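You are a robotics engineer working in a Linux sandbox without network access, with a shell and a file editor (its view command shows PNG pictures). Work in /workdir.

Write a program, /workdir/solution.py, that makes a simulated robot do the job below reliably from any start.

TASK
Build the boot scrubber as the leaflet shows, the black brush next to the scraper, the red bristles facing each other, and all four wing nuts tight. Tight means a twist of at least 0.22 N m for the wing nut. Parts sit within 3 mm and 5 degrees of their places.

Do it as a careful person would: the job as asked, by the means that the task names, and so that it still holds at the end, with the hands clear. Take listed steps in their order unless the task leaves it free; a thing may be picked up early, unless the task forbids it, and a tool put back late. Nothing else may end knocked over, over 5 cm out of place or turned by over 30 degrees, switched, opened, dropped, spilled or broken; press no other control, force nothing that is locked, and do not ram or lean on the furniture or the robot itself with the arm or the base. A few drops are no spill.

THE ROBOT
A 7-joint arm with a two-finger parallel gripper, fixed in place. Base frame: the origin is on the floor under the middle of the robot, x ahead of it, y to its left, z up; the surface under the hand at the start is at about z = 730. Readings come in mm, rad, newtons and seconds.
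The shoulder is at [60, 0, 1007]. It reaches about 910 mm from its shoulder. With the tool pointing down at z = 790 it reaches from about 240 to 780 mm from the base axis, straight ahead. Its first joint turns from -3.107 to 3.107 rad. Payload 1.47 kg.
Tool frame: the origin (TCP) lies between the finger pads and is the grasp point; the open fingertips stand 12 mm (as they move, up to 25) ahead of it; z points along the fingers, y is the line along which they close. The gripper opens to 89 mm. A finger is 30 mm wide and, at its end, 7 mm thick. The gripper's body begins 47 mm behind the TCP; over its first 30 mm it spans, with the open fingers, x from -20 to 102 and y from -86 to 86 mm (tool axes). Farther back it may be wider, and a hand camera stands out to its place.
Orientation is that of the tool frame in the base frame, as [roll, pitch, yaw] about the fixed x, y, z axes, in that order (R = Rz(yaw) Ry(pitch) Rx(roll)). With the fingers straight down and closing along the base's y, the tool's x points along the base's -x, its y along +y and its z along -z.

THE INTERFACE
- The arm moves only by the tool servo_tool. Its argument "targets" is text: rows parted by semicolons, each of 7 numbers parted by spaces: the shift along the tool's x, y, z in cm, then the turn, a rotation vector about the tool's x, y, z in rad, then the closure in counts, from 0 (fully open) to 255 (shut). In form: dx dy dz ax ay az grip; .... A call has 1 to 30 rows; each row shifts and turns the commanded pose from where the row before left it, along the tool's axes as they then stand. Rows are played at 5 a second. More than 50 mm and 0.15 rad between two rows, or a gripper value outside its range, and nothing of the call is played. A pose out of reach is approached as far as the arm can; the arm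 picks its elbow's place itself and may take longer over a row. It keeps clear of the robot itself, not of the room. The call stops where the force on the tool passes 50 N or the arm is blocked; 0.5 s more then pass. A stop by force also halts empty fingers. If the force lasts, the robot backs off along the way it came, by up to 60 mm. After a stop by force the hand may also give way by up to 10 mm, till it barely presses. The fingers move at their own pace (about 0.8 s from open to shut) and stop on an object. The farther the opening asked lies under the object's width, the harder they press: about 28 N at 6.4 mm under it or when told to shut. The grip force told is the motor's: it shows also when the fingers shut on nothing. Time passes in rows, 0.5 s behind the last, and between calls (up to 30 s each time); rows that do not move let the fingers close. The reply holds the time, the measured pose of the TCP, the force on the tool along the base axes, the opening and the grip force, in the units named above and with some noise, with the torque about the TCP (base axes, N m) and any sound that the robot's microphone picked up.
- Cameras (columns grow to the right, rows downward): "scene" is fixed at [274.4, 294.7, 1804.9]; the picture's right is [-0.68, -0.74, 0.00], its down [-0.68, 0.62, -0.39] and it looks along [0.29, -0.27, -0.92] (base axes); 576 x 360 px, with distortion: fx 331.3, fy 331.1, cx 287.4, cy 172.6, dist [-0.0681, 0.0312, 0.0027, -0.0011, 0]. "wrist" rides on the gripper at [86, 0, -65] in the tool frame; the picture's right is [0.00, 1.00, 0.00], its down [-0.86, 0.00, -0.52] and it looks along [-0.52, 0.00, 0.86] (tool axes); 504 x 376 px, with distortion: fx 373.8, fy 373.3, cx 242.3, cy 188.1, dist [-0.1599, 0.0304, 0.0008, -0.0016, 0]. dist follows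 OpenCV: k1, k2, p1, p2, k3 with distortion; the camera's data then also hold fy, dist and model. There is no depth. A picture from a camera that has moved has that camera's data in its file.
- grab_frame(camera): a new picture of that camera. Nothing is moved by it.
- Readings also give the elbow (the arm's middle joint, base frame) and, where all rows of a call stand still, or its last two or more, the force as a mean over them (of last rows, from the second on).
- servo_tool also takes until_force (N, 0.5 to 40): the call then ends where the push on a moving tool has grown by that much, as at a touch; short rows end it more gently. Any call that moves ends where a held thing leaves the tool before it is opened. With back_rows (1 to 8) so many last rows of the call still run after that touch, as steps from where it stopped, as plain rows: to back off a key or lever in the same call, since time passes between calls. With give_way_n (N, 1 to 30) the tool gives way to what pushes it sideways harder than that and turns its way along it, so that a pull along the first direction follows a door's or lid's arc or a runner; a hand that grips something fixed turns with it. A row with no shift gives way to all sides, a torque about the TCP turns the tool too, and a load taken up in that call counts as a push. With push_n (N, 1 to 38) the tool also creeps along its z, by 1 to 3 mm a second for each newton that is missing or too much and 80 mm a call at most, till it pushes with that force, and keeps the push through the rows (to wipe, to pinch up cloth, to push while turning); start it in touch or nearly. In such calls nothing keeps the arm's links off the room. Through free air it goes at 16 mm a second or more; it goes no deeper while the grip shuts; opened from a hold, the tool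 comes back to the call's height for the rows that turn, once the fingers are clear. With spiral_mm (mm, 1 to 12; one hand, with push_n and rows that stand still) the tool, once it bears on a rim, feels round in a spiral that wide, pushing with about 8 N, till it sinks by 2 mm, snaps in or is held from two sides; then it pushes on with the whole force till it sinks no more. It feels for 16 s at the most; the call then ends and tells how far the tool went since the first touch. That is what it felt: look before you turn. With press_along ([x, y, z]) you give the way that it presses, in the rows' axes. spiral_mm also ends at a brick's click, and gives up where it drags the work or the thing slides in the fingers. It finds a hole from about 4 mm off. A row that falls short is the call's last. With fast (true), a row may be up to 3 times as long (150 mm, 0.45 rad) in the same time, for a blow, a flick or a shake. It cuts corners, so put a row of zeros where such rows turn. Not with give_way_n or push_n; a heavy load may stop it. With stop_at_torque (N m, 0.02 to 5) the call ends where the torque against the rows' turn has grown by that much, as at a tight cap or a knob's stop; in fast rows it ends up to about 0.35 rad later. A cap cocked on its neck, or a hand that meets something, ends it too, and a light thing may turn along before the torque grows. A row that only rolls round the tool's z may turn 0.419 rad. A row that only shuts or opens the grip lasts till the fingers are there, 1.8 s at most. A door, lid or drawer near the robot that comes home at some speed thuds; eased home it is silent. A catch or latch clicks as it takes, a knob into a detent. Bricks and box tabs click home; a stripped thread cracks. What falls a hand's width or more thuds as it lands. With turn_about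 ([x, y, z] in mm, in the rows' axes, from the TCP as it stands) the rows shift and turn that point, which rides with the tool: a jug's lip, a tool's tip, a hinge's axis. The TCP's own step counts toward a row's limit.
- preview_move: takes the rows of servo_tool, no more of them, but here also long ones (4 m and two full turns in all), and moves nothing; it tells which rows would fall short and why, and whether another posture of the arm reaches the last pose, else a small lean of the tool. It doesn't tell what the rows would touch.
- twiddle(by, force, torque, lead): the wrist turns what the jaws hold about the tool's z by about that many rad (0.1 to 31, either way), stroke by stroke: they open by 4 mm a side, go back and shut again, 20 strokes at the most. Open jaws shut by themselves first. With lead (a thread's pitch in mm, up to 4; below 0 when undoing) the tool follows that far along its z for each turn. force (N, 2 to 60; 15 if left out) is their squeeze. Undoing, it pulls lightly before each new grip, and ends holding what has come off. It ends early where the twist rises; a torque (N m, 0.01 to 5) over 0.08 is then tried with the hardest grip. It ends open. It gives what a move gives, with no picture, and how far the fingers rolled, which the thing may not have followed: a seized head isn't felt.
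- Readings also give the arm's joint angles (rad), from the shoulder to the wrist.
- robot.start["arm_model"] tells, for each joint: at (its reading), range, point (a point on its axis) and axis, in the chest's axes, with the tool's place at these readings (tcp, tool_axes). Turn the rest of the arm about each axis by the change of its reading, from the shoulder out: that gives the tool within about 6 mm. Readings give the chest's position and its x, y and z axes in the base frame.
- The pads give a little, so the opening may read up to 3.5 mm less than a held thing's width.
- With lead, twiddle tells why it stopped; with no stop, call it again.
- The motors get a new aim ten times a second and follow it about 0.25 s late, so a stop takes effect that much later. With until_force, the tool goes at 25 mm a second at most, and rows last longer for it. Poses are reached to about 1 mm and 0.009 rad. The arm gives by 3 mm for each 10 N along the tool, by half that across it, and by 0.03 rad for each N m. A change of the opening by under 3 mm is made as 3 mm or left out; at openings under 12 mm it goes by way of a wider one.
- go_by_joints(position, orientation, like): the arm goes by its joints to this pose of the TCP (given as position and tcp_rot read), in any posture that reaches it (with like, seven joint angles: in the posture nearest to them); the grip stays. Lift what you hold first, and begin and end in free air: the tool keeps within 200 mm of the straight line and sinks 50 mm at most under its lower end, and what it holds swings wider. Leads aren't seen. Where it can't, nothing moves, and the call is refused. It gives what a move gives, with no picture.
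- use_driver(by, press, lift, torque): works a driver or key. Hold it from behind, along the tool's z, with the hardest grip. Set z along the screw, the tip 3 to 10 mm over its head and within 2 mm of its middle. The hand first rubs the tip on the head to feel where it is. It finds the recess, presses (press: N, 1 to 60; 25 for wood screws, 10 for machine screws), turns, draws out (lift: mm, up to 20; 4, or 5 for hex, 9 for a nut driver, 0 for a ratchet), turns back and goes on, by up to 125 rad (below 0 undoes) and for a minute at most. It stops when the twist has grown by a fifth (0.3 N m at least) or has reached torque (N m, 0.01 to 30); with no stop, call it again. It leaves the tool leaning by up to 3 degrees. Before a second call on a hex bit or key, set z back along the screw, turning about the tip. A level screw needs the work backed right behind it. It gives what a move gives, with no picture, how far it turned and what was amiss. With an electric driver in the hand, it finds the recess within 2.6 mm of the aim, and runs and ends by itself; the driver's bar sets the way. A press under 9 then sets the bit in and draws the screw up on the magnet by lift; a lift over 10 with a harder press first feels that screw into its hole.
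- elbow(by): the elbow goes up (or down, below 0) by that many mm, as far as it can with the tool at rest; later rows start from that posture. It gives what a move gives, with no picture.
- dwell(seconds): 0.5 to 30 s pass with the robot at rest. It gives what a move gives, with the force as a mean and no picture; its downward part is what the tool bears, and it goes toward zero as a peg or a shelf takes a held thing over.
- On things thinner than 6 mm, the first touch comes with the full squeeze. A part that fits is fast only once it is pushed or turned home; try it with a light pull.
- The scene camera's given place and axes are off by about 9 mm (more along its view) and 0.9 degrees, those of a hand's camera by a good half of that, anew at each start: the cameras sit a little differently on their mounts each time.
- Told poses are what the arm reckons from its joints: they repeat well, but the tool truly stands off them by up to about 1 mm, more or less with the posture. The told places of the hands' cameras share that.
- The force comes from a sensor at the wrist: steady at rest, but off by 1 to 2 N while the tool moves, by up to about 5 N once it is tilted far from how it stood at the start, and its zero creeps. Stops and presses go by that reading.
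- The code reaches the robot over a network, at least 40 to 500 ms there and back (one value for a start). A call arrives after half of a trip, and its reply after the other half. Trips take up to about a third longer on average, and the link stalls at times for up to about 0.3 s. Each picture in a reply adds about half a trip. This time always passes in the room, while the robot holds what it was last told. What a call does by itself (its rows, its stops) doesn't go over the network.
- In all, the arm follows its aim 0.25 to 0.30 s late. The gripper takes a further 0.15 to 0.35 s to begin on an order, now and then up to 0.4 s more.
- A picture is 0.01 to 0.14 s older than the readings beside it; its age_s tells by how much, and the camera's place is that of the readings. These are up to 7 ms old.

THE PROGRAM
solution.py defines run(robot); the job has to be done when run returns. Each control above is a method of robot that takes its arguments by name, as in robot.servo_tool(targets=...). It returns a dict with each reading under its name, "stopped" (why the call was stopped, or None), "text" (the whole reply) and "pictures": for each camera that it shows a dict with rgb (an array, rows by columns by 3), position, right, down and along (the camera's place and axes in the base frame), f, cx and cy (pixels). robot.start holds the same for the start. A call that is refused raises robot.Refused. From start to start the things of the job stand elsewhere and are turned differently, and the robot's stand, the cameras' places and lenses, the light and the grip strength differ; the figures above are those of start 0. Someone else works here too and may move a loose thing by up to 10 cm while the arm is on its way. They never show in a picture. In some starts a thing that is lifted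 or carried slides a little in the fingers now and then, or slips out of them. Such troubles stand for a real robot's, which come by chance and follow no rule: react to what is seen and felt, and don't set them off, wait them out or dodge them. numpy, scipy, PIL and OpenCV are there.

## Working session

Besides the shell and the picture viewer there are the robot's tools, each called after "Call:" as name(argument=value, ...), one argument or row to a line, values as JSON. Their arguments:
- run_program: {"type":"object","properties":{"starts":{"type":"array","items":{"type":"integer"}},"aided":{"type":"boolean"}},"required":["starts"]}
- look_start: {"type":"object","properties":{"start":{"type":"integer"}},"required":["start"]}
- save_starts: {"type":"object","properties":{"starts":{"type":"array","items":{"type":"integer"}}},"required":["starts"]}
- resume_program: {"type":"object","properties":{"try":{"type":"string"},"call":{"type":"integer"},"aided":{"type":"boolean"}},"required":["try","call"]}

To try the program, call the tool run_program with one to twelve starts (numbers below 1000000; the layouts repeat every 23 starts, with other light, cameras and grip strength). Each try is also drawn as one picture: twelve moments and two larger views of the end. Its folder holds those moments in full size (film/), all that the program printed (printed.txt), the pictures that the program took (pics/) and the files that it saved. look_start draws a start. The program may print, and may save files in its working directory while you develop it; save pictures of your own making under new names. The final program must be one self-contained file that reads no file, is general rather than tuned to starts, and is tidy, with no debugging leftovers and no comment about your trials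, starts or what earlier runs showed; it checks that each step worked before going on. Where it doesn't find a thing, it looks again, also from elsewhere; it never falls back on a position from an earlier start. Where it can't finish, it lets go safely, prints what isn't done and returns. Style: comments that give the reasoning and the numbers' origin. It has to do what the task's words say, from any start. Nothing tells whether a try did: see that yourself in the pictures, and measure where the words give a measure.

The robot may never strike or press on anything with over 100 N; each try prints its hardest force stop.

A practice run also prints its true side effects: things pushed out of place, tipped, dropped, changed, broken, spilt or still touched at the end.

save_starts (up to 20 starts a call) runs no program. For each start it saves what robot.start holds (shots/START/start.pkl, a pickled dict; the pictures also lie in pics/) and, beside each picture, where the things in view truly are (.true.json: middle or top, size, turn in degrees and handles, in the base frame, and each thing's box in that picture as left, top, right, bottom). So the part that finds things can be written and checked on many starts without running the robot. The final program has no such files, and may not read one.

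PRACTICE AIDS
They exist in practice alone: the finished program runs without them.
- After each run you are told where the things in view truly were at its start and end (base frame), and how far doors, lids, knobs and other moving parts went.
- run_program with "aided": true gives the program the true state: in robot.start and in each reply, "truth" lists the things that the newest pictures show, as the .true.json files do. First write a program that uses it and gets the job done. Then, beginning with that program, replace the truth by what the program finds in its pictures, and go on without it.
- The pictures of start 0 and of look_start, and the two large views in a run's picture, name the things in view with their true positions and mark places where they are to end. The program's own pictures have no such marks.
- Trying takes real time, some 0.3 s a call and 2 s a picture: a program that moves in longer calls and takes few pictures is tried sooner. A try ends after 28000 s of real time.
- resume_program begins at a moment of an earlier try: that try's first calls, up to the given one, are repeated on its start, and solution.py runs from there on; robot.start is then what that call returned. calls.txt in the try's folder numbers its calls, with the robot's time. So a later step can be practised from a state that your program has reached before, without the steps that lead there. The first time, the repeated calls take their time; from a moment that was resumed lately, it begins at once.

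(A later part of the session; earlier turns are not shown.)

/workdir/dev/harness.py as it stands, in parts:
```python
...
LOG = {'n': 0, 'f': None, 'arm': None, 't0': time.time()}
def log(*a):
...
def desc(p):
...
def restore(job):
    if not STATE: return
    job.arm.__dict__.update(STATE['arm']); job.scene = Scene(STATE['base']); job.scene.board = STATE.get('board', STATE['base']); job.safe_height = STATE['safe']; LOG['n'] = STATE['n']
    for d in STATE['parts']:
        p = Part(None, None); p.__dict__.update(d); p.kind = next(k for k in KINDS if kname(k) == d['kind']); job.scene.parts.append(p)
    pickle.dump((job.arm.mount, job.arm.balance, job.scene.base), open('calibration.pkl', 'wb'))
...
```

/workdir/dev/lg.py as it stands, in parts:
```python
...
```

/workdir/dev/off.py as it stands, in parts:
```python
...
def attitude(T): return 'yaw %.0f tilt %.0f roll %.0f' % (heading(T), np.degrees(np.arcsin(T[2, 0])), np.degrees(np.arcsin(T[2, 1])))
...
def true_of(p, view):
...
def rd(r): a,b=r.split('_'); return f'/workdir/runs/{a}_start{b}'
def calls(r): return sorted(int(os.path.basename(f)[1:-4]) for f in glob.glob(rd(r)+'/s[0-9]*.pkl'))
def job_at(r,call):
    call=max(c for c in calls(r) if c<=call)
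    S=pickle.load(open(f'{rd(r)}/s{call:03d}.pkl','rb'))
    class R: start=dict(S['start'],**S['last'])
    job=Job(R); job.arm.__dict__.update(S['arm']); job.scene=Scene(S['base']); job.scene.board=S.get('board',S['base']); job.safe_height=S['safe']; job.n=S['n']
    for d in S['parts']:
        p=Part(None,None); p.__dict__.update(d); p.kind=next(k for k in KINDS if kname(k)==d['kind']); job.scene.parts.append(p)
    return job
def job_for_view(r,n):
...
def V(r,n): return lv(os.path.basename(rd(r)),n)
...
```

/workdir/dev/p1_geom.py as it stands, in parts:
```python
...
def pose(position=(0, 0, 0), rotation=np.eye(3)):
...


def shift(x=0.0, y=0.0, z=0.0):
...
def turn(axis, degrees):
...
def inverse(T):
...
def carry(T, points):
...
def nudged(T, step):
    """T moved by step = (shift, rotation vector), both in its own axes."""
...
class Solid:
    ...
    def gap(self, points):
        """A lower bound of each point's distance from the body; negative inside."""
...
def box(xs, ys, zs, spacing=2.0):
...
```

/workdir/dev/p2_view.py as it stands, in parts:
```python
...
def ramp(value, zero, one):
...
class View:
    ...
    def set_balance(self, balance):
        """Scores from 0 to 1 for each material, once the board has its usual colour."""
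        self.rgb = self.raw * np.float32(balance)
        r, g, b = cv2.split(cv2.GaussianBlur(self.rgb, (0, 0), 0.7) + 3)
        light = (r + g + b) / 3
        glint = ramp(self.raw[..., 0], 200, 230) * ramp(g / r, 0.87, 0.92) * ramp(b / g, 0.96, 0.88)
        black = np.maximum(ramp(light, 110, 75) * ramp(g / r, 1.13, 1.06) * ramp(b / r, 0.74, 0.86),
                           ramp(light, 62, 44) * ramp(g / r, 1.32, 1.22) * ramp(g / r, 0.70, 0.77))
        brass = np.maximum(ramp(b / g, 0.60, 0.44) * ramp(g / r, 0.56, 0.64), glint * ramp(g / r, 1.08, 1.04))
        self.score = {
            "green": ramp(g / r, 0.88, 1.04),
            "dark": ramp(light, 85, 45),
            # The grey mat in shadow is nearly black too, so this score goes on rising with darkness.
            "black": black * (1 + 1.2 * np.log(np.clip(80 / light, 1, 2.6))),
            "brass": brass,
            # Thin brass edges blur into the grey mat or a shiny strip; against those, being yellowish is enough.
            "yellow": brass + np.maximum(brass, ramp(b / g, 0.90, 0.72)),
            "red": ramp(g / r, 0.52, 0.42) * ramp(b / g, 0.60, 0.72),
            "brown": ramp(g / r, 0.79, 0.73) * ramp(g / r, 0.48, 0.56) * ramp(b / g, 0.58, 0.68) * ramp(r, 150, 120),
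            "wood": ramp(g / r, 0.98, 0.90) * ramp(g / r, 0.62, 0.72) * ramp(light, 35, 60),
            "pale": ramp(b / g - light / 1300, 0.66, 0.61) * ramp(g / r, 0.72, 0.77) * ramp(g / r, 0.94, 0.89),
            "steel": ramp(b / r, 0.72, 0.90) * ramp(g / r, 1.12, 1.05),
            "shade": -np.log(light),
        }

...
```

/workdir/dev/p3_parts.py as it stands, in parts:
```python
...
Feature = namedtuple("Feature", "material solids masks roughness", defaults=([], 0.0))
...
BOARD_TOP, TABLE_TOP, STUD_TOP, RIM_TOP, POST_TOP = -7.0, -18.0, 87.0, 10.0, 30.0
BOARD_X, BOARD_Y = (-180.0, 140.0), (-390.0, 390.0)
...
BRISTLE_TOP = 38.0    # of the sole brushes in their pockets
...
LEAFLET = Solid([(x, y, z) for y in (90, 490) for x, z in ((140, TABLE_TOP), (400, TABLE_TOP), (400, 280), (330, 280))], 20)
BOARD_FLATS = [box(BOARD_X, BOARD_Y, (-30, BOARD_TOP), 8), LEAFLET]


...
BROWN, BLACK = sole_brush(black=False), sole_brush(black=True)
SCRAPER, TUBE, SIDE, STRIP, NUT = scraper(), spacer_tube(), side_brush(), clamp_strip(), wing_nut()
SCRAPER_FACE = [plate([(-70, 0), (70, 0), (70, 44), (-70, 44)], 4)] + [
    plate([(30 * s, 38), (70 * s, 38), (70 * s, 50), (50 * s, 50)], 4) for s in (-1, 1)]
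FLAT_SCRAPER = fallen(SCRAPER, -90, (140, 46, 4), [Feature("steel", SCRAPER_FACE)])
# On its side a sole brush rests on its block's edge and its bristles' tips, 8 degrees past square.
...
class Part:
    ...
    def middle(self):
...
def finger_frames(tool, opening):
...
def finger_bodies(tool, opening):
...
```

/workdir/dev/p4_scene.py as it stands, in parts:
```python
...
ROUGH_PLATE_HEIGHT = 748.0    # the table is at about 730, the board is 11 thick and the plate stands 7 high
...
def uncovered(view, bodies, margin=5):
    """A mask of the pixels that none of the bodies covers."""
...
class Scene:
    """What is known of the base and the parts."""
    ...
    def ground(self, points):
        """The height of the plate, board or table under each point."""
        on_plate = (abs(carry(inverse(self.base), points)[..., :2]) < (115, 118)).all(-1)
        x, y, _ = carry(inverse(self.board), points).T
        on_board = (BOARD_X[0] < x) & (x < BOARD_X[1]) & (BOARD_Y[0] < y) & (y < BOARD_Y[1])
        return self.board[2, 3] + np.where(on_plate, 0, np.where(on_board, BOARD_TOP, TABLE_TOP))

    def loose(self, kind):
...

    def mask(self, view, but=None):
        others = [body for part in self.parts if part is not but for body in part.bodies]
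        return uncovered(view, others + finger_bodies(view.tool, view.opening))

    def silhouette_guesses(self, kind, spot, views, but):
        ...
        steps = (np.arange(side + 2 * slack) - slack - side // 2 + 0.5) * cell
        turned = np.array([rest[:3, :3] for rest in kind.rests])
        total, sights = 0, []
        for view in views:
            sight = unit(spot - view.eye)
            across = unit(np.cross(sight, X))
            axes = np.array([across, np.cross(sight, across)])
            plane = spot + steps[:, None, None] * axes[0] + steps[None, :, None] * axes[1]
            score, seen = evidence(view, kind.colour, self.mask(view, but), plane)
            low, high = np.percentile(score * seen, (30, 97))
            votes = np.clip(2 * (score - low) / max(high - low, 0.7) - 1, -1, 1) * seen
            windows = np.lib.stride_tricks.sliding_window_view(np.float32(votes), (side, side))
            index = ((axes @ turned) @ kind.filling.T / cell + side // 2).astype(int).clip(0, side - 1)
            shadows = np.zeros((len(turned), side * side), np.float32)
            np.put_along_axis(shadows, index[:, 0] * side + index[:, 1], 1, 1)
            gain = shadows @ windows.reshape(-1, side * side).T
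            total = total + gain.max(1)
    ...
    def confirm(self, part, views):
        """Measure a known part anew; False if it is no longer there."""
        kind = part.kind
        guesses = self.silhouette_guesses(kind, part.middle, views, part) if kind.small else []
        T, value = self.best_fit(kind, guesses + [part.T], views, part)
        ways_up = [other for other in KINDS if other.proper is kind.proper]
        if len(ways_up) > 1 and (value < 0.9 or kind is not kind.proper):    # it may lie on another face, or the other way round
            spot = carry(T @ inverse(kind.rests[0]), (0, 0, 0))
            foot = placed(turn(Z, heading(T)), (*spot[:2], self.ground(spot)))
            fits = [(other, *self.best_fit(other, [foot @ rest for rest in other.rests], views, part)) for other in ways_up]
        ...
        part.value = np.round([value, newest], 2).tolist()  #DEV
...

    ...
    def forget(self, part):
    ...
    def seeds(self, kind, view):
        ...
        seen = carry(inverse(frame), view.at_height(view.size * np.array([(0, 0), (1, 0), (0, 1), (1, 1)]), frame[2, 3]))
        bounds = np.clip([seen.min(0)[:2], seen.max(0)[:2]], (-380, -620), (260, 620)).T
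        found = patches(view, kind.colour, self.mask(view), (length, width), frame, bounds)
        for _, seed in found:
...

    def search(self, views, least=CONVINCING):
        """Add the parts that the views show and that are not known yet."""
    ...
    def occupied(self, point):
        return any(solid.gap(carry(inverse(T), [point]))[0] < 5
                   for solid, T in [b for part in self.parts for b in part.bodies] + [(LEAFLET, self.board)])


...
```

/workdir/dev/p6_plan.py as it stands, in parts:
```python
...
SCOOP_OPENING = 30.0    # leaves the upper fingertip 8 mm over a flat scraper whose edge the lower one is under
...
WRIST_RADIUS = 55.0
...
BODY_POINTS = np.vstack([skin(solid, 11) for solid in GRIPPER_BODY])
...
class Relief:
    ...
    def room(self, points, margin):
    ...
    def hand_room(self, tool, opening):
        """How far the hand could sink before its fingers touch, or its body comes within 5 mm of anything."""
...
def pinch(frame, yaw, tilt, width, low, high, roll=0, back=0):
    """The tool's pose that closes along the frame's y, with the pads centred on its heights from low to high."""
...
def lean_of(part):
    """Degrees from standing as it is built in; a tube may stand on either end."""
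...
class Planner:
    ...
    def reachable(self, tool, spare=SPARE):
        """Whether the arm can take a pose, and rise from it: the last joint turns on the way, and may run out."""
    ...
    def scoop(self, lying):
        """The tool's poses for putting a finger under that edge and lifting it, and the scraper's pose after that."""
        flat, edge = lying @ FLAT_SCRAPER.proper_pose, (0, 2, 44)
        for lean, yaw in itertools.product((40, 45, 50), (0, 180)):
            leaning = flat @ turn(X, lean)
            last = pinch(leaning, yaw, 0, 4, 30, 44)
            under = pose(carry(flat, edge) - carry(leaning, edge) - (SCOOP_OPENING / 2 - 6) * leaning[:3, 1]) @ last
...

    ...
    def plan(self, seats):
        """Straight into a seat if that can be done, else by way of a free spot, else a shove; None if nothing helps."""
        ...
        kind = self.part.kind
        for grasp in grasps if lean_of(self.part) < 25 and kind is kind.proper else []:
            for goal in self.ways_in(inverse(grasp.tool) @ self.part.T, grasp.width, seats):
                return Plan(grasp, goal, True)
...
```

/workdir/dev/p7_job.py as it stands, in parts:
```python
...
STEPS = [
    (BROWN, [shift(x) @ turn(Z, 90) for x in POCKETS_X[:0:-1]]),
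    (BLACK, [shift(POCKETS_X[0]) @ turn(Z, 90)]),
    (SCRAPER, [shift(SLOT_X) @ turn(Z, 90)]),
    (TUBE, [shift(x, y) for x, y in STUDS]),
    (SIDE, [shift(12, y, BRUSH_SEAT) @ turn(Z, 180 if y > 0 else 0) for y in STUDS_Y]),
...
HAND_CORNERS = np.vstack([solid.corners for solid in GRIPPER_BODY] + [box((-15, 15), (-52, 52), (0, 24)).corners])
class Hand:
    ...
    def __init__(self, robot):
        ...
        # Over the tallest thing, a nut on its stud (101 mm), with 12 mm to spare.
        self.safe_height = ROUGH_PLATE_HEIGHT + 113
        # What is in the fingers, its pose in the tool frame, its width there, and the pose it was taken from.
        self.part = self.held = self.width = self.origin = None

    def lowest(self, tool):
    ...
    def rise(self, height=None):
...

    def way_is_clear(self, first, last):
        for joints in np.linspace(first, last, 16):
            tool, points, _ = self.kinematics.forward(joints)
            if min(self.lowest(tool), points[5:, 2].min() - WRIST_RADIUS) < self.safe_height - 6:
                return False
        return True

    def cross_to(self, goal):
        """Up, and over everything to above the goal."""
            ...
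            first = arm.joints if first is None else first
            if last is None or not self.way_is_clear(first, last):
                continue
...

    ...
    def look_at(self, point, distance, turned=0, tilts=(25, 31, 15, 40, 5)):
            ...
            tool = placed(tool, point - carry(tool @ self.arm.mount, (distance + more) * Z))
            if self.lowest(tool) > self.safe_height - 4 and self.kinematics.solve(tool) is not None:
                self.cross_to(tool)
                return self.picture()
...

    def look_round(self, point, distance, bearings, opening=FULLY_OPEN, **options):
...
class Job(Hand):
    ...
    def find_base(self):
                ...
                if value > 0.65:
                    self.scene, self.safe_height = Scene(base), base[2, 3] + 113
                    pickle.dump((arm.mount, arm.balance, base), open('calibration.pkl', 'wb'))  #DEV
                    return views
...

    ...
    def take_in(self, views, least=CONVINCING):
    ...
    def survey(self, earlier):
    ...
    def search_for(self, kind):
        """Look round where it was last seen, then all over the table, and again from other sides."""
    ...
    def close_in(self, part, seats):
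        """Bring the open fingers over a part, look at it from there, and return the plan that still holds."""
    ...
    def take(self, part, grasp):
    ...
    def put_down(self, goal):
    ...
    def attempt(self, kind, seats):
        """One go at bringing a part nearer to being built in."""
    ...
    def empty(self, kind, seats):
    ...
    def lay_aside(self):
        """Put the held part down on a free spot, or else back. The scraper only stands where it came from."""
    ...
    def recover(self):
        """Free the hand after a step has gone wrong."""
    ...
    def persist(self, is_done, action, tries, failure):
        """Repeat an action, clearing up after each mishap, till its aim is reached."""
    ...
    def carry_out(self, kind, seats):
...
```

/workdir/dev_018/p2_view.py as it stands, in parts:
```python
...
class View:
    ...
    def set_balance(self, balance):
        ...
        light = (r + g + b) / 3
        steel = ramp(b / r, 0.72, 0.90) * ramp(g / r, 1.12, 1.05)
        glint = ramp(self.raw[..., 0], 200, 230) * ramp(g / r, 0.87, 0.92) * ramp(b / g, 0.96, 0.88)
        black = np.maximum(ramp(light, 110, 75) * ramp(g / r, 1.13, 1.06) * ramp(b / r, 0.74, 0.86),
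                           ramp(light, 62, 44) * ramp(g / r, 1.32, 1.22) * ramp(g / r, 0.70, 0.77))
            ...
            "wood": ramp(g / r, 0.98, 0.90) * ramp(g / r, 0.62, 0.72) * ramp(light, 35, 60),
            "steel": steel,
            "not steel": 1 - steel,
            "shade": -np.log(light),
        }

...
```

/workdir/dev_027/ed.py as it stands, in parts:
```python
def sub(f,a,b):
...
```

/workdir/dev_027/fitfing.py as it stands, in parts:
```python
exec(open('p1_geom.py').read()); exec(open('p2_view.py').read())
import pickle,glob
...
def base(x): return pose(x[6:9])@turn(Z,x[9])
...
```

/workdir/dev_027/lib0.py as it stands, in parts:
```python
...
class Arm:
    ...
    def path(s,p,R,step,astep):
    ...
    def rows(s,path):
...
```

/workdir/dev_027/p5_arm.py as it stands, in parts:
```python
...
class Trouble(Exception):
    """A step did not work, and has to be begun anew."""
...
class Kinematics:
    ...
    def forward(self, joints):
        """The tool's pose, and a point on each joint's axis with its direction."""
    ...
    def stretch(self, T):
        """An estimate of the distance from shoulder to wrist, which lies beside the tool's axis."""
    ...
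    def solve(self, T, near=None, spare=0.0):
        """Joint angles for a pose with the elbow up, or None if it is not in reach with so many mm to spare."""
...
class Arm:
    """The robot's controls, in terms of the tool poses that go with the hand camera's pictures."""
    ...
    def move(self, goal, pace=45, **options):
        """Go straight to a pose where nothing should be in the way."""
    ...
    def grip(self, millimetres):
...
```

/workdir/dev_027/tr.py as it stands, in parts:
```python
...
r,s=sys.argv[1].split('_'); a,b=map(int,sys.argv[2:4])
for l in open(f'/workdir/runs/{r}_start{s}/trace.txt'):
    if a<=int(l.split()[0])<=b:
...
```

View /workdir/pics/t.png

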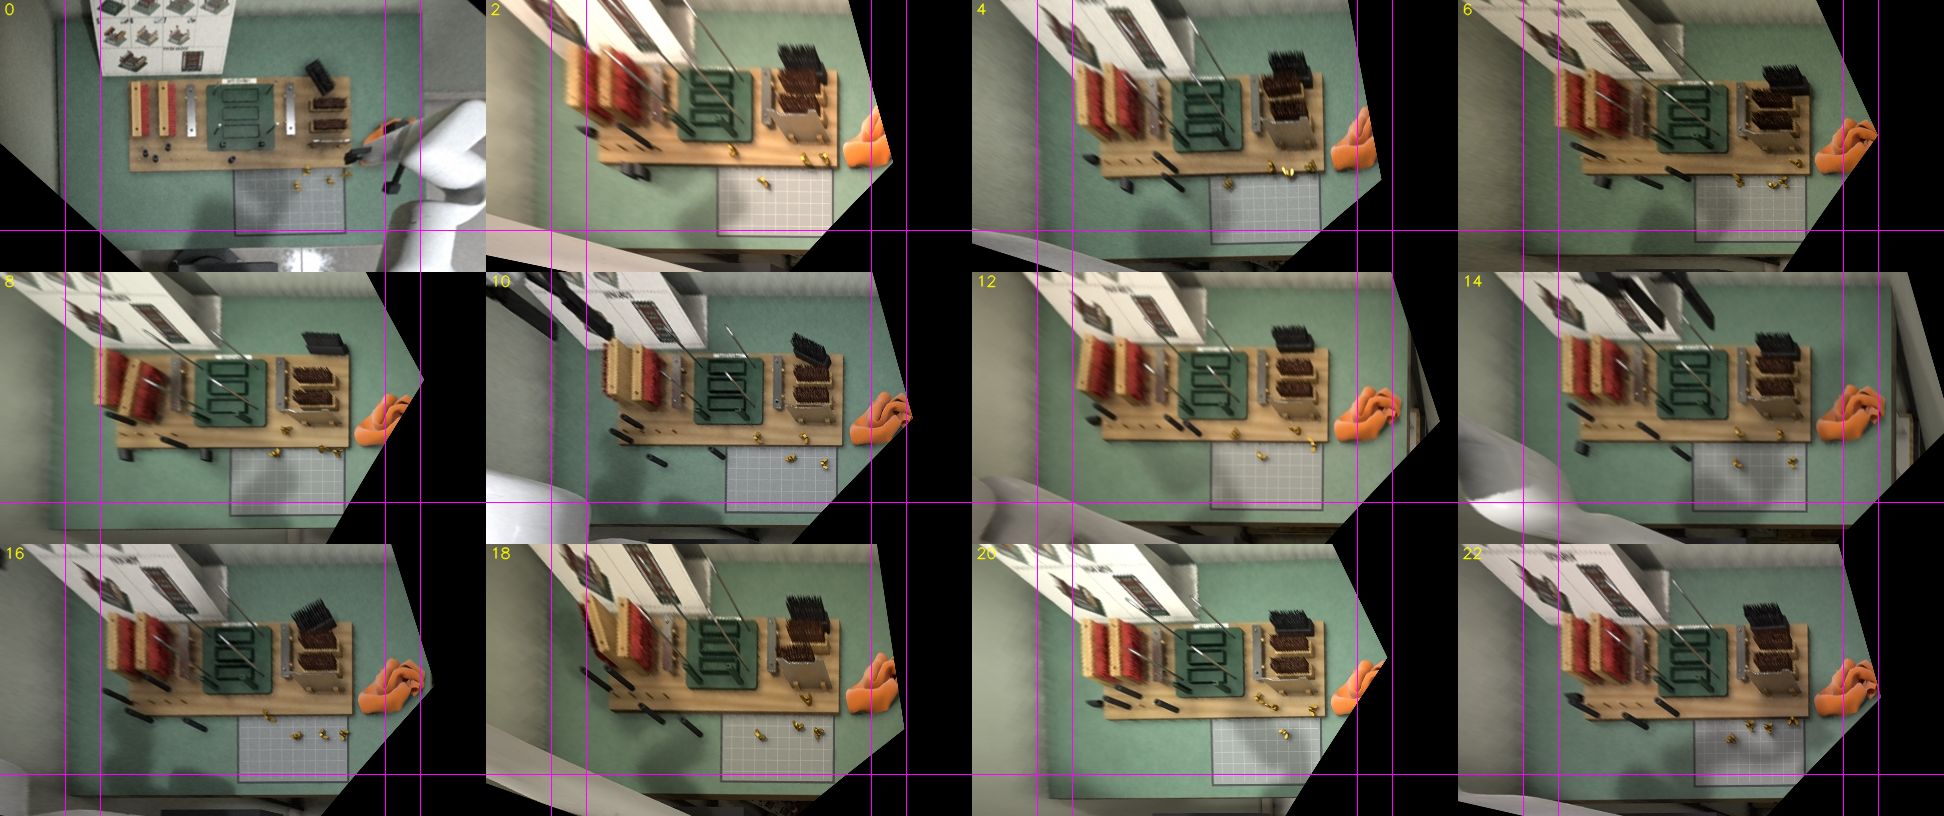

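```bash
cd /workdir; grep -E "passed its limit" runs/028_start140/trace.txt | cut -c1-260; head -1 runs/028_start140/log.txt; cd dev; cat > t3.py <<'EOF'
from off import *
job=job_at('028_140',221); K=job.kinematics
for l in open(rd('028_140')+'/trace.txt'):
    if 'passed its limit' in l:
        q=np.array(eval(re.search(r' q (\[.*?\])',l)[1])); T,P,_=K.forward(q)
        B=inverse(job.scene.board); print(carry(B@T,HAND_CORNERS)[:,1].max(), carry(B,P)[3:,1], attitude(T))
# how far out did the hand go in ordinary runs?
for d in sorted(glob.glob('/workdir/runs/02[57]*')):
    r=os.path.basename(d).replace('start',''); job=job_at(r,calls(r)[0]); K=job.kinematics; B=inverse(job.scene.board); ys=[]
    for l in list(open(d+'/trace.txt'))[3:]:
        q=np.array(eval(re.search(r' q (\[.*?\])',l)[1])); T,P,_=K.forward(q); y=np.r_[carry(B@T,HAND_CORNERS)[:,1],carry(B,P)[5:,1]+55,carry(B,P)[5:,1]-55]; ys+=[y.min(),y.max()]
    print(r,round(min(ys)),round(max(ys)),end=' | ')
EOF
python3 t3.py
```

```text
224 517.6 go_by_joints  {} [437.5, 626.9, 897.4] f [-1.1, 2.2, -5.5] t [-0.08, -0.02, -0.04] w 88.8 0.1 q [0.9, 0.81, 0.06, 1.16, 0.41, 0.95, -1.06] the force on the tool passed its limit at 71 N (the readings are from  []
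226 520.4 go_by_joints  {} [425.8, 621.7, 922.8] f [-0.9, 0.1, -0.1] t [-0.07, -0.06, -0.07] w 88.8 0.0 q [0.93, 0.7, 0.07, 1.28, 0.26, 0.86, -0.65] the force on the tool passed its limit at 66 N (the readings are from  []
229 524.5 go_by_joints  {} [423.1, 635.2, 904.4] f [-1.7, 0.2, -0.9] t [-0.01, -0.19, -0.12] w 88.8 0.1 q [1.0, 0.64, 0.05, 1.54, 0.06, 0.44, -0.2] the force on the tool passed its limit at 62 N (the readings are from  []
  16.9 base [671.7  41.4 748.6] 0.07 0.94 mount [-0.7 -0.6 -5.6  0.  -0.1  0.2]
669.1724856963476 [155.99 436.87 436.87 524.92] yaw 102 tilt 26 roll -3
661.5898801633396 [145.14 433.89 433.89 523.63] yaw 84 tilt 23 roll -3
672.174876789952 [143.59 425.94 425.94 524.2 ] yaw 68 tilt 30 roll 1
025_100 -489 446 | 025_103 -431 564 | 025_106 -556 488 | 025_109 -427 467 | 025_110 -438 479 | 025_111 -416 480 | 025_112 -483 562 | 025_113 -445 448 | 025_92 -448 421 | 025_94 -464 494 | 025_95 -462 487 | 025_97 -440 406 | 027_116 -487 564 | 027_119 -426 560 | 027_121 -471 467 | 027_122 -440 490 | 027_124 -465 487 | 027_125 -453 431 | 027_127 -413 566 | 027_128 -420 572 | 027_130 -424 485 | 027_131 -423 340 | 027_135 -487 555 | 027_137 -414 569 | 
```

```bash
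cd /workdir/dev; python3 lg.py 028_143 -g "scraper|TROUBLE|scoop|put down|grip|astray" | sed -n '/TOPPLE scraper/,$p' | head -48;  python3 lg.py 028_138 -g "scraper|TROUBLE|scoop|put down|grip|astray" | sed -n '/TOPPLE scraper/,$p' | head -14
```

```text
225.9 TOPPLE scraper [567.2 -358.3 764.4] y90 t0 35 up 3 y78 t4 r35
255.2 found scraper/270 [667.3 -339.3 742.7] y75 t0 0.92 | [668 -339 743] y75 t90
255.2 fetch scraper/270 [667.3 -339.3 742.7] y75 t0 call 137
260.9 seen 35 scraper/270 [668.2 -337.8 742.3] y75 t0 [0.95 0.95] | [668 -339 743] y75 t90
268.9 astray [0.4 -0.3 3.3] [-2.5 1.3 4.2] 1 {} False
268.9 grip 44 off [0.1 -0.5 -1.5] f [-2.5 1.3 4.2]
273.1 in hand 36 [-0.1 -0.1 0.2] [272 0.58] w 44 scraper/270 [653 -104.6 863.4] y180 t0 | [655 -107 864] y-180 t90
278.5 put down dz -0.3 True
295.6 TROUBLE the fingers closed to 0 mm
298.5 fetch scraper/270 [652.3 -105.2 787.6] y180 t0 call 160
305.4 seen 37 scraper/270 [652.1 -93.1 787.5] y-180 t0 [0.73 0.73] | [654 -95 788] y-180 t90
314.1 astray [1 -0.3 3.3] [-1.5 0.3 4.4] 1 {} False
314.1 grip 44 off [1 0.3 -1.3] f [-1.5 0.3 4.4]
316.2 in hand 38 [0.3 0.1 -0.2] [274 0.58] w 44 scraper/270 [653 -104.4 862.8] y-180 t0 | [655 -107 864] y-180 t90
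321.3 put down dz -0.51 True
338.3 TROUBLE the fingers closed to 0 mm
341.1 fetch scraper/270 [653.5 -105 787.4] y-180 t0 call 185
348.2 seen 39 scraper/270 [652.4 -86.6 787.2] y180 t1 [0.78 0.78] | [655 -89 788] y180 t90
354.8 seen 40 scraper/270 [652.4 -86.5 787.4] y180 t0 [0.77 0.75] | [655 -89 788] y180 t90
364.1 astray [1.2 -1.8 3.1] [0 -1.7 3.6] 1 {} False
364.1 grip 44 off [1.2 1.8 -1.3] f [0 -1.7 3.6]
366.4 in hand 41 [-1 0.1 -0.2] [232 0.56] w 44 scraper/270 [650.9 -104.4 862.5] y180 t0 | [654 -107 863] y180 t90
372 put down dz -0.72 True
389.1 scooped 4.5 f [-0.4 0 -0.4]
393.2 in hand 42 [-0.5 7.7 0] [132 0.78] w 4 scraper [572.9 -57.6 896.9] y-90 t0 | [575 -57 894] y-90 t1
420.4 grip 56.8 off [-0.2 -0.4 -0.7] f [-0.4 0.2 -0.6]
461.7 grip 56.8 off [0.7 0.3 -0.8] f [-1.9 0.1 0.5]
483.6 TEST TROUBLE it does not sit in its place
185.7 TOPPLE scraper [571.9 -308.1 764.8] y90 t0 35 up 3 y-19 t4 r35
211.4 found scraper/270 [668.4 -288.9 742.8] y-21 t0 0.94 | [671 -289 743] y-21 t90
211.4 fetch scraper/270 [668.4 -288.9 742.8] y-21 t0 call 119
216.3 seen 29 scraper/270 [668.9 -289.3 742.6] y-21 t0 [0.86 0.86] | [671 -289 743] y-21 t90
223.4 astray [0.6 0.1 3.3] [-0.7 1.2 5.7] 1 {} False
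223.4 grip 44.1 off [0.5 -0.3 -0.8] f [-0.7 1.2 5.7]
226.5 in hand 30 [-0.8 0 -0.3] [272 0.63] w 44.1 scraper/270 [651.3 40.4 863.1] y0 t0 | [653 41 864] y0 t90
231.6 put down dz -0.72 True
245.9 scooped 3.8 f [-0.1 -1.2 2.3]
249.8 in hand 31 [0 0.1 -0.1] [130 0.77] w 3.8 scraper [573.3 -8.8 905.1] y-90 t0 | [575 -11 902] y-90 t0
259 astray [0 1.3 3.2] [-2.1 3.3 4.3] 6 {'until_force': 14} False
261 astray [-0.1 1.3 3.4] [-0.2 0.1 0.2] 1 {} False
280.5 grip 56.7 off [0.4 0.3 0.3] f [-0.5 -0.2 0.3]
```

```bash
cd /workdir/dev; python3 lg.py 028_149 200 331 -v "ways up"; grep -n "scoop\|SCOOP" p6_plan.py | head
```

```text
201.8 seen 29 black [778.7 -306.7 761.3] y90 t0 [1 1] | [778 -309 760] y-90 t0
206.8 seen 30 black [779 -307.3 761.6] y90 t0 [0.97 0.95] | [778 -309 760] y-90 t0
206.8 plan stage y-92 t10 r-14 w 44 70 cost 138 rough -> [389 -67.7 731] y8 t10 r-14
213.2 grip 40.8 off [-0.3 0 -1.6] f [0 -0.1 2]
214.7 TOPPLE black [779 -307.3 761.6] y90 t0 82 up 69.51 y30 t3 r75
240.1 pictures [31 32 33 34] | [643 -322 760] y29 t0
241.5 found black [644 -319.4 761.2] y29 t0 0.97 | [643 -322 760] y29 t0
243.9 seen 36 black [644.3 -319.3 761.2] y29 t0 [0.94 0.94] | [643 -322 760] y29 t0
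249.3 seen 37 black [643.9 -319.4 761.3] y29 t0 [0.92 0.9] | [643 -322 760] y29 t0
249.3 plan final y29 t10 r0 w 40 58 cost 10 -> [623.8 -7 749] y-90 t10 r0
255.1 grip 40.1 off [-0.1 0.1 0.4] f [-0.5 0.4 -0.1]
256.6 TOPPLE black [643.9 -319.4 761.3] y29 t0 70 up 54.39 y-159 t3 r-70
257.8 swing refused [630.9 -286.9 964.9] y-159 t3 r-70 [-0.57 0.64 0.02 1.25 0.16 1.17 -1.12] [-0.23 0.35 0 1.96 -1.68 0.93 -2.53]
284.1 pictures [38 39 40 41] | [649 -323 760] y-152 t0
285.7 found black [650.2 -320.9 761.2] y28 t0 1 | [649 -323 760] y-152 t0
285.7 fetch black [650.2 -320.9 761.2] y28 t0 call 165
288 seen 43 black [650.3 -320.4 761.2] y28 t0 [0.97 0.97] | [649 -323 760] y-152 t0
293.5 seen 44 black [650.1 -320.6 761.4] y28 t0 [0.94 0.92] | [649 -323 760] y-152 t0
293.5 plan final y28 t10 r0 w 40 58 cost 10 -> [623.8 -7 749] y-90 t10 r0
298.7 grip 40.1 off [0.2 -0.3 0.7] f [-0.5 0.2 0]
304.3 in hand 45 [0.3 0.1 0] [72 0.77] w 40.1 black [624.4 -7.4 900.8] y-90 t0 | [624 -9 900] y90 t0
309.3 touch at -1.21 f [-0.1 -0.1 0.3] t [-8 1 0]
311.7 firmer -5.01 f [-0.1 0.6 -0.1] stopped
311.7 lowered [0.6 0.7 5] drop 4.67 f [-0.1 0.6 -0.1] stopped
317.6 pressed 0 4.44 f [-0.5 0.4 0.7]
317.6 TROUBLE it does not sit in its place
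330.2 base checked 0.93 [-0.1 2.3 0 0 0 -0.3]
330.2 fetch black [624.4 -6.4 773] y-90 t0 call 191
6:SCOOP_OPENING = 30.0    # leaves the upper fingertip 8 mm over a flat scraper whose edge the lower one is under
298:            if self.reachable(goal @ inverse(held)) and self.scoop(goal):
301:    def scoop(self, lying):
307:            under = pose(carry(flat, edge) - carry(leaning, edge) - (SCOOP_OPENING / 2 - 6) * leaning[:3, 1]) @ last
309:            if self.others.hand_room(tools[0], SCOOP_OPENING) > 1 and all(map(self.reachable, tools)):
```

```bash
cd /workdir/dev; cat > e1.py <<'EOF'
from ed import sub
# materials
sub('p2_view.py','''        self.score = {
''','''        steel = ramp(b / r, 0.72, 0.90) * ramp(g / r, 1.12, 1.05)
        self.score = {
''')
sub('p2_view.py','''            "steel": ramp(b / r, 0.72, 0.90) * ramp(g / r, 1.12, 1.05),
''','''            "steel": steel,
            # On something grey, flat steel only stands out where it mirrors the ceiling's light.
            "mirror": steel * (0.7 + ramp(light, 165, 225)),
''')
sub('p3_parts.py','Feature("steel", SCRAPER_FACE)','Feature("mirror", SCRAPER_FACE)')
# the room
sub('p3_parts.py','''BOARD_FLATS = [box(BOARD_X, BOARD_Y, (-30, BOARD_TOP), 8), LEAFLET]
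''','''# A wall stands 660 mm from the board's middle, so the hand keeps within this distance of it on both sides.
HALF_BENCH = 610.0
BOARD_FLATS = ([box(BOARD_X, BOARD_Y, (-30, BOARD_TOP), 8), LEAFLET]
               + [box((-500, 300), (HALF_BENCH * s, 700 * s), (TABLE_TOP, 600), 50) for s in (-1, 1)])
''')
sub('p4_scene.py','(-380, -620), (260, 620)).T','(-380, 40 - HALF_BENCH), (260, HALF_BENCH - 40)).T')
sub('p7_job.py','''        self.safe_height = ROUGH_PLATE_HEIGHT + 113
''','''        self.safe_height = ROUGH_PLATE_HEIGHT + 113
        self.bench_middle = 0.0
''')
sub('p7_job.py','''    def way_is_clear(self, first, last):
        for joints in np.linspace(first, last, 16):
            tool, points, _ = self.kinematics.forward(joints)
            if min(self.lowest(tool), points[5:, 2].min() - WRIST_RADIUS) < self.safe_height - 6:
                return False
        return True
''','''    def is_clear(self, joints):
        """Whether hand and wrist are above everything on the bench, and not beyond its free stretch."""
        tool, points, _ = self.kinematics.forward(joints)
        aside = abs(np.r_[carry(tool, HAND_CORNERS)[:, 1], points[5:, 1]] - self.bench_middle).max()
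        return min(self.lowest(tool), points[5:, 2].min() - WRIST_RADIUS) > self.safe_height - 6 and aside < HALF_BENCH + 15
''')
sub('p7_job.py','''            if last is None or not self.way_is_clear(first, last):''','''            if last is None or not all(map(self.is_clear, np.linspace(first, last, 16))):''')
sub('p7_job.py','''            if self.lowest(tool) > self.safe_height - 4 and self.kinematics.solve(tool) is not None:
''','''            joints = self.kinematics.solve(tool) if self.lowest(tool) > self.safe_height - 4 else None
            if joints is not None and self.is_clear(joints):
''')
sub('p7_job.py','''                    self.scene, self.safe_height = Scene(base), base[2, 3] + 113
''','''                    self.scene, self.safe_height, self.bench_middle = Scene(base), base[2, 3] + 113, base[1, 3]
''')
# things may lie on the built-in sole brushes
sub('p4_scene.py','''        """The height of the plate, board or table under each point."""
        on_plate = (abs(carry(inverse(self.base), points)[..., :2]) < (115, 118)).all(-1)
        x, y, _ = carry(inverse(self.board), points).T
        on_board = (BOARD_X[0] < x) & (x < BOARD_X[1]) & (BOARD_Y[0] < y) & (y < BOARD_Y[1])
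        return self.board[2, 3] + np.where(on_plate, 0, np.where(on_board, BOARD_TOP, TABLE_TOP))
''','''        """The height of the table, the board, the plate or a built-in sole brush under each point."""
        board = self.board @ shift(np.mean(BOARD_X)), (np.ptp(BOARD_X) / 2, BOARD_Y[1]), BOARD_TOP
        height = TABLE_TOP
        for T, half_size, top in [board, (self.base, (115, 118), 0)] + [(part.T, (60, 20), BRISTLE_TOP) for part in self.soles()]:
            height = np.where((abs(carry(inverse(T), points)[..., :2]) < half_size).all(-1), top, height)
        return self.board[2, 3] + height

    def soles(self):
        return [part for part in self.parts if part.built_in and part.kind in (BROWN, BLACK)]
''')
sub('p4_scene.py','''    def mask(self, view, but=None):
        others = [body for part in self.parts if part is not but for body in part.bodies]
        return uncovered(view, others + finger_bodies(view.tool, view.opening))
''','''    def mask(self, view, colour, but=None):
        """The pixels in which to look for a colour: not those of known parts, save for sole brushes that it may lie on."""
        open_to_view = [but] + [part for part in self.soles() if part.kind.colour != colour]
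        others = [body for part in self.parts if part not in open_to_view for body in part.bodies]
        return uncovered(view, others + finger_bodies(view.tool, view.opening))
''')
sub('p4_scene.py','self.mask(view, but), plane)','self.mask(view, kind.colour, but), plane)')
sub('p4_scene.py','self.mask(view), (length','self.mask(view, kind.colour), (length')
sub('p4_scene.py','''        return any(solid.gap(carry(inverse(T), [point]))[0] < 5
                   for solid, T in [b for part in self.parts for b in part.bodies] + [(LEAFLET, self.board)])
''','''        bodies = [(*body, 0 if part in self.soles() else 5) for part in self.parts for body in part.bodies]
        return any(solid.gap(carry(inverse(T), [point]))[0] < margin for solid, T, margin in bodies + [(LEAFLET, self.board, 5)])
''')
# ways up are only in question after a fall
sub('p4_scene.py','''        if len(ways_up) > 1 and (value < 0.9 or kind is not kind.proper):    # it may lie on another face, or the other way round
''','''        if len(ways_up) > 1 and (kind.proper in self.last_seen or kind is not kind.proper or part.tries > 1):    # it may have fallen over
''')
# scoop
sub('p6_plan.py','SCOOP_OPENING = 30.0    # leaves the upper fingertip 8 mm over','SCOOP_OPENING = 34.0    # leaves the upper fingertip 6 mm or more over')
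sub('p6_plan.py','''        for lean, yaw in itertools.product((40, 45, 50), (0, 180)):
            leaning = flat @ turn(X, lean)
            last = pinch(leaning, yaw, 0, 4, 30, 44)''','''        for lean, yaw in itertools.product((28, 32, 36, 40), (0, 180)):    # the flatter the finger, the less it slides off
            leaning = flat @ turn(X, lean)
            last = pinch(leaning, yaw, 0, 4, 26, 44)''')
sub('p6_plan.py','''            if self.others.hand_room(tools[0], SCOOP_OPENING) > 1 and all(map(self.reachable, tools)):''',
'''            if self.others.hand_room(under @ shift(z=-10), SCOOP_OPENING) > 6 and all(map(self.reachable, tools)):''')
sub('p6_plan.py','''        for grasp in grasps if lean_of(self.part) < 25 and kind is kind.proper else []:
''','''        # A sole brush that has missed its pocket sits askew in ways that hardly show, so it is laid on the level first.
        askew = kind in (BROWN, BLACK) and self.scene.ground(self.part.middle) >= self.scene.base[2, 3] - 1
        for grasp in grasps if lean_of(self.part) < 25 and kind is kind.proper and not askew else []:
''')
EOF
python3 e1.py; sed -i "s/job.safe_height=S\['safe'\];/job.safe_height=S['safe']; job.bench_middle=job.scene.board[1,3];/" off.py; sed -i "s/job.safe_height = STATE\['safe'\];/job.safe_height = STATE['safe']; job.bench_middle = job.scene.board[1, 3];/" harness.py
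cat > t3.py <<'EOF'
from off import *
for run in ('027_119','027_122','027_116','027_121','027_124'):
    c=[c for c in calls(run) if job_at(run,c).scene.loose(SCRAPER) and not job_at(run,c).scene.loose(BLACK)][0]
    job=job_at(run,c); sc=job.scene; p=sc.loose(SCRAPER)[0]
    p.kind=FLAT_SCRAPER
    for yaw in (90,):
        p.T=sc.board@shift(-50,-300,BOARD_TOP)@turn(Z,yaw)
        pl=Planner(sc,job.kinematics,p,job.arm.target); plan=pl.plan(job.empty(SCRAPER,STEPS[2][1]))
        print(run,yaw,type(plan).__name__)
        if not isinstance(plan,Plan): continue
        print(attitude(plan.grasp.tool), plan.grasp[1:], plan.goal[:3,3])
        tools,lean=pl.scoop(plan.goal)
        for T in tools[1:2]: print('   ',attitude(T),T[:3,3],job.kinematics.solve(T),[pl.others.hand_room(T@shift(z=-z),34) for z in (0,5,10,25)],pl.others.room(carry(T,BODY_POINTS),6), [carry(inverse(plan.goal)@f,(0,0,0)) for f in finger_frames(T,34)])
        print('   lean', lean[:3,2])
# searches
for r,ns in (('028_149',(69,70,71,72,73,74,89)),('028_140',(35,36,51,52,53))):
    for n in ns:
        job=job_for_view(r,n); sc=job.scene; sc.parts=[p for p in sc.parts if p.kind.proper is not SCRAPER]; k=len(sc.parts)
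        v=V(r,n); sc.search([v],0.5); print(r,n,[desc(p) for p in sc.parts[k:]])
EOF
python3 t3.py
```

```text
027_119 90 Plan
yaw 90 tilt -0 roll 0 (44, 62, np.float64(0.0), True, False) [655.21 -61.36 786.19]
    yaw -0 tilt 0 roll 62 [655.22 -42.4  800.09] [ 0.27  0.9  -0.    1.44 -1.04  1.41  0.79] [np.float64(-19.01299525681793), np.float64(-16.665718388476762), np.float64(12.408081847157064), np.float64(17.267429627666388)] -0.31806395808553134 [array([  0.  ,   6.63, -11.9 ]), array([ 0.  , -9.33, 18.12])]
   lean [0.   0.88 0.47]
027_122 90 Plan
yaw 90 tilt 5 roll 0 (44, 62, np.float64(5.0), True, False) [654.74  89.6  786.85]
    yaw 0 tilt 0 roll 62 [654.72 108.57 800.74] [ 0.51  1.14 -0.    1.01 -0.89  1.68  0.74] [np.float64(-19.01424782237666), np.float64(-16.667230402605696), np.float64(12.55894293293045), np.float64(17.41849316217008)] -0.3215168136446209 [array([  0.  ,   6.63, -11.9 ]), array([ 0.  , -9.33, 18.12])]
   lean [-0.    0.88  0.47]
027_116 90 Plan
yaw -90 tilt 5 roll 0 (44, 62, np.float64(5.0), True, False) [ 652.3  -105.1   785.72]
    yaw -180 tilt 0 roll 62 [ 652.33 -124.05  799.64] [-0.54  1.17  0.    0.95  0.87  1.71  2.41] [np.float64(-19.014789482916512), np.float64(-16.663536998573022), np.float64(13.683320954520468), np.float64(17.67616902320401)] 1.1005911480065151 [array([ -0.  ,   6.63, -11.9 ]), array([ 0.  , -9.33, 18.12])]
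   lean [ 0.   -0.88  0.47]
027_121 90 Plan
yaw -90 tilt -0 roll -0 (44, 62, np.float64(0.0), True, False) [ 653.51 -105.93  786.38]
    yaw -180 tilt -0 roll 58 [ 653.52 -123.94  800.12] [-0.52  1.12  0.    1.01  0.83  1.65  2.41] [np.float64(-19.672021963695784), np.float64(-13.816079796403073), np.float64(12.575145428422275), np.float64(24.41968029495888)] 3.2299593955375485 [array([  0.  ,   7.49, -12.84]), array([  0.  , -10.52,  15.99])]
   lean [ 0.   -0.85  0.53]
027_124 90 Plan
yaw -90 tilt 5 roll -0 (44, 62, np.float64(5.0), True, False) [654.02 -54.82 786.38]
    yaw -180 tilt -0 roll 62 [654.04 -73.78 800.29] [-0.46  1.06  0.    1.15  0.91  1.6   2.37] [np.float64(-19.013189718918056), np.float64(-15.996980469388404), np.float64(13.296500219063887), np.float64(18.13618592928617)] 1.096391291527766 [array([  0.  ,   6.63, -11.9 ]), array([ 0.  , -9.33, 18.12])]
   lean [ 0.   -0.88  0.47]
028_149 69 []
028_149 70 []
028_149 71 ['scraper/270 [387.2 -59.7 732.8] yaw -131 tilt 0 xz -0 v 0.54']
028_149 72 []
028_149 73 []
028_149 74 []
028_149 89 []
028_140 35 ['scraper/270 [647.5  17.4 788.4] yaw 173 tilt 0 xz -0 v 0.85']
028_140 36 ['scraper/270 [647.9  17.1 788.6] yaw 173 tilt 0 xz 0 v 0.66']
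028_140 51 ['scraper/270 [647.5  17.3 788.3] yaw 173 tilt 0 xz -0 v 0.93']
028_140 52 ['scraper/270 [647.6  17.1 788.5] yaw 173 tilt 0 xz -0 v 0.77']
028_140 53 ['scraper/270 [648.9  20.3 788.5] yaw -7 tilt 0 xz 0 v 0.63']
```

```bash
cd /workdir/dev; sed -i 's/steel \* (0.7 + ramp(light, 165, 225))/steel * (1 + ramp(light, 175, 225))/' p2_view.py; cat > x4.py <<'EOF'
class TimeUp(BaseException): pass
def topple(self, kind, roll, where, yaw):
    """Deliberately lay a part on another face, at a place in the board's frame."""
    arm, scene = self.arm, self.scene
    if not scene.loose(kind): self.search_for(kind)
    part = min(scene.loose(kind), key=lambda p: (p.kind is p.kind.proper, np.linalg.norm(p.middle[:2]))); part.tries = 1
    if part.kind is not kind: return True
    seats = self.empty(kind, dict(STEPS)[kind])
    plan = self.close_in(part, seats); self.take(part, plan.grasp); self.rise()
    planner = Planner(scene, self.kinematics, part, arm.target)
    spot = carry(scene.board, (*where, 0)); spot[2] = scene.ground(spot)
    steep = abs(roll) > 40
    out = np.r_[90 if kind is not SIDE else 130, 0, 0, 0, 0, 0] if steep else np.r_[0, 0, -48, 0, 0, 0]
    def ways():
        for top in (60, 75, 90):
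            for dy in sorted(range(-180, 180, 10), key=abs):
                for sg in (1, -1) if kind is not SIDE else (1,):
                    goal = turn(Z, yaw + dy) @ turn(X, sg * roll); c = carry(goal, part.kind.corners)
                    goal = pose(spot - (*carry(goal, part.kind.middle)[:2], c[:, 2].min())) @ goal
                    tool = goal @ inverse(self.held)
                    up = max(3, *(4 - planner.others.hand_room(T, self.width + 12) for T in (tool, nudged(tool, out))))
                    tool = shift(z=up) @ tool
                    if up < top and planner.reachable(tool) and planner.reachable(nudged(tool, out)): yield up, tool
    for up, tool in itertools.islice(ways(), 12):
        try: self.cross_to(tool); break
        except Trouble as e:
            if self.arm.opening < 1.5 or 'left' in str(e): raise
    else: raise Trouble('no topple')
    log('TOPPLE', desc(part), roll, 'up', up, attitude(tool))
    arm.move(tool, 25)
    part.T = tool @ self.held; self.part = None
    arm.grip(self.width + 12)
    arm.rows([out], **({'fast': True} if steep else {})); self.rise(); scene.forget(part)
    views = self.look_round(part.middle, 300, (0,))
    t = true_of(part, views[0]); log('   pictures', [v.n for v in views], t)
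    self.take_in(views)
    return not t or float(t.split('tilt')[1]) > 60
def guarded(self, f):
    try: return f()
    except (Trouble, GiveUp, ValueError) as e:
        log('TEST TROUBLE', e); self.recover()
_take = Arm.take
def _t(self, reply):
    _take(self, reply)
    if self.clock > LOG.get('limit', 1e9): LOG['limit'] = 1e9; raise TimeUp()
Arm.take = _t
def _s(self):
    self.persist(lambda: self.scene, lambda: self.survey(self.find_base()), 3, "the base was not found")
    rng = np.random.default_rng(int(abs(self.scene.base[:3, 3].sum() * 1000)) % 100000)
    def lim(s): LOG['limit'] = self.arm.clock + s
    def over(kind, where):
        for _ in range(3):
            lim(150)
            if guarded(self, lambda: topple(self, kind, rng.uniform(84, 96), where, rng.uniform(-180, 180))): return
    self.attempt(*STEPS[0])
    for kind, seats in STEPS[:2]:
        over(kind, [(-30, -290), (-260, -40)][int(rng.random() < 0.3)]); lim(250)
        guarded(self, lambda: self.carry_out(kind, seats))
    lim(100); guarded(self, lambda: topple(self, SCRAPER, 35, (0, -280), rng.uniform(-180, 180)))
    lim(250); guarded(self, lambda: self.carry_out(*STEPS[2]))
    lim(120)
    def strip():
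        part = min(self.scene.loose(STRIP), key=lambda p: p.middle[1])
        for k in range(2):
            part.tries = 1; plan = self.close_in(part, self.empty(*STEPS[5])); self.take(part, plan.grasp); self.lay_aside()
    guarded(self, strip)
    over(SIDE, (0, -290)); lim(200)
    for _ in range(3):
        fallen = [p for p in self.scene.loose(SIDE) if p.kind is not SIDE]
        if not fallen: break
        part = fallen[0]; part.tries = 1
        def right():
            plan = self.close_in(part, self.empty(*STEPS[4])); self.take(part, plan.grasp); self.put_down(plan.goal)
            self.take_in(self.look_round(part.middle, 300, (0,)))
        guarded(self, right)
def _b(self):
    try: _s(self)
    except TimeUp: log('TIME UP')
    LOG['limit'] = 1e9
Job.build = _b
EOF
python3 build.py dev x4.py
```

```text
2310 lines
```

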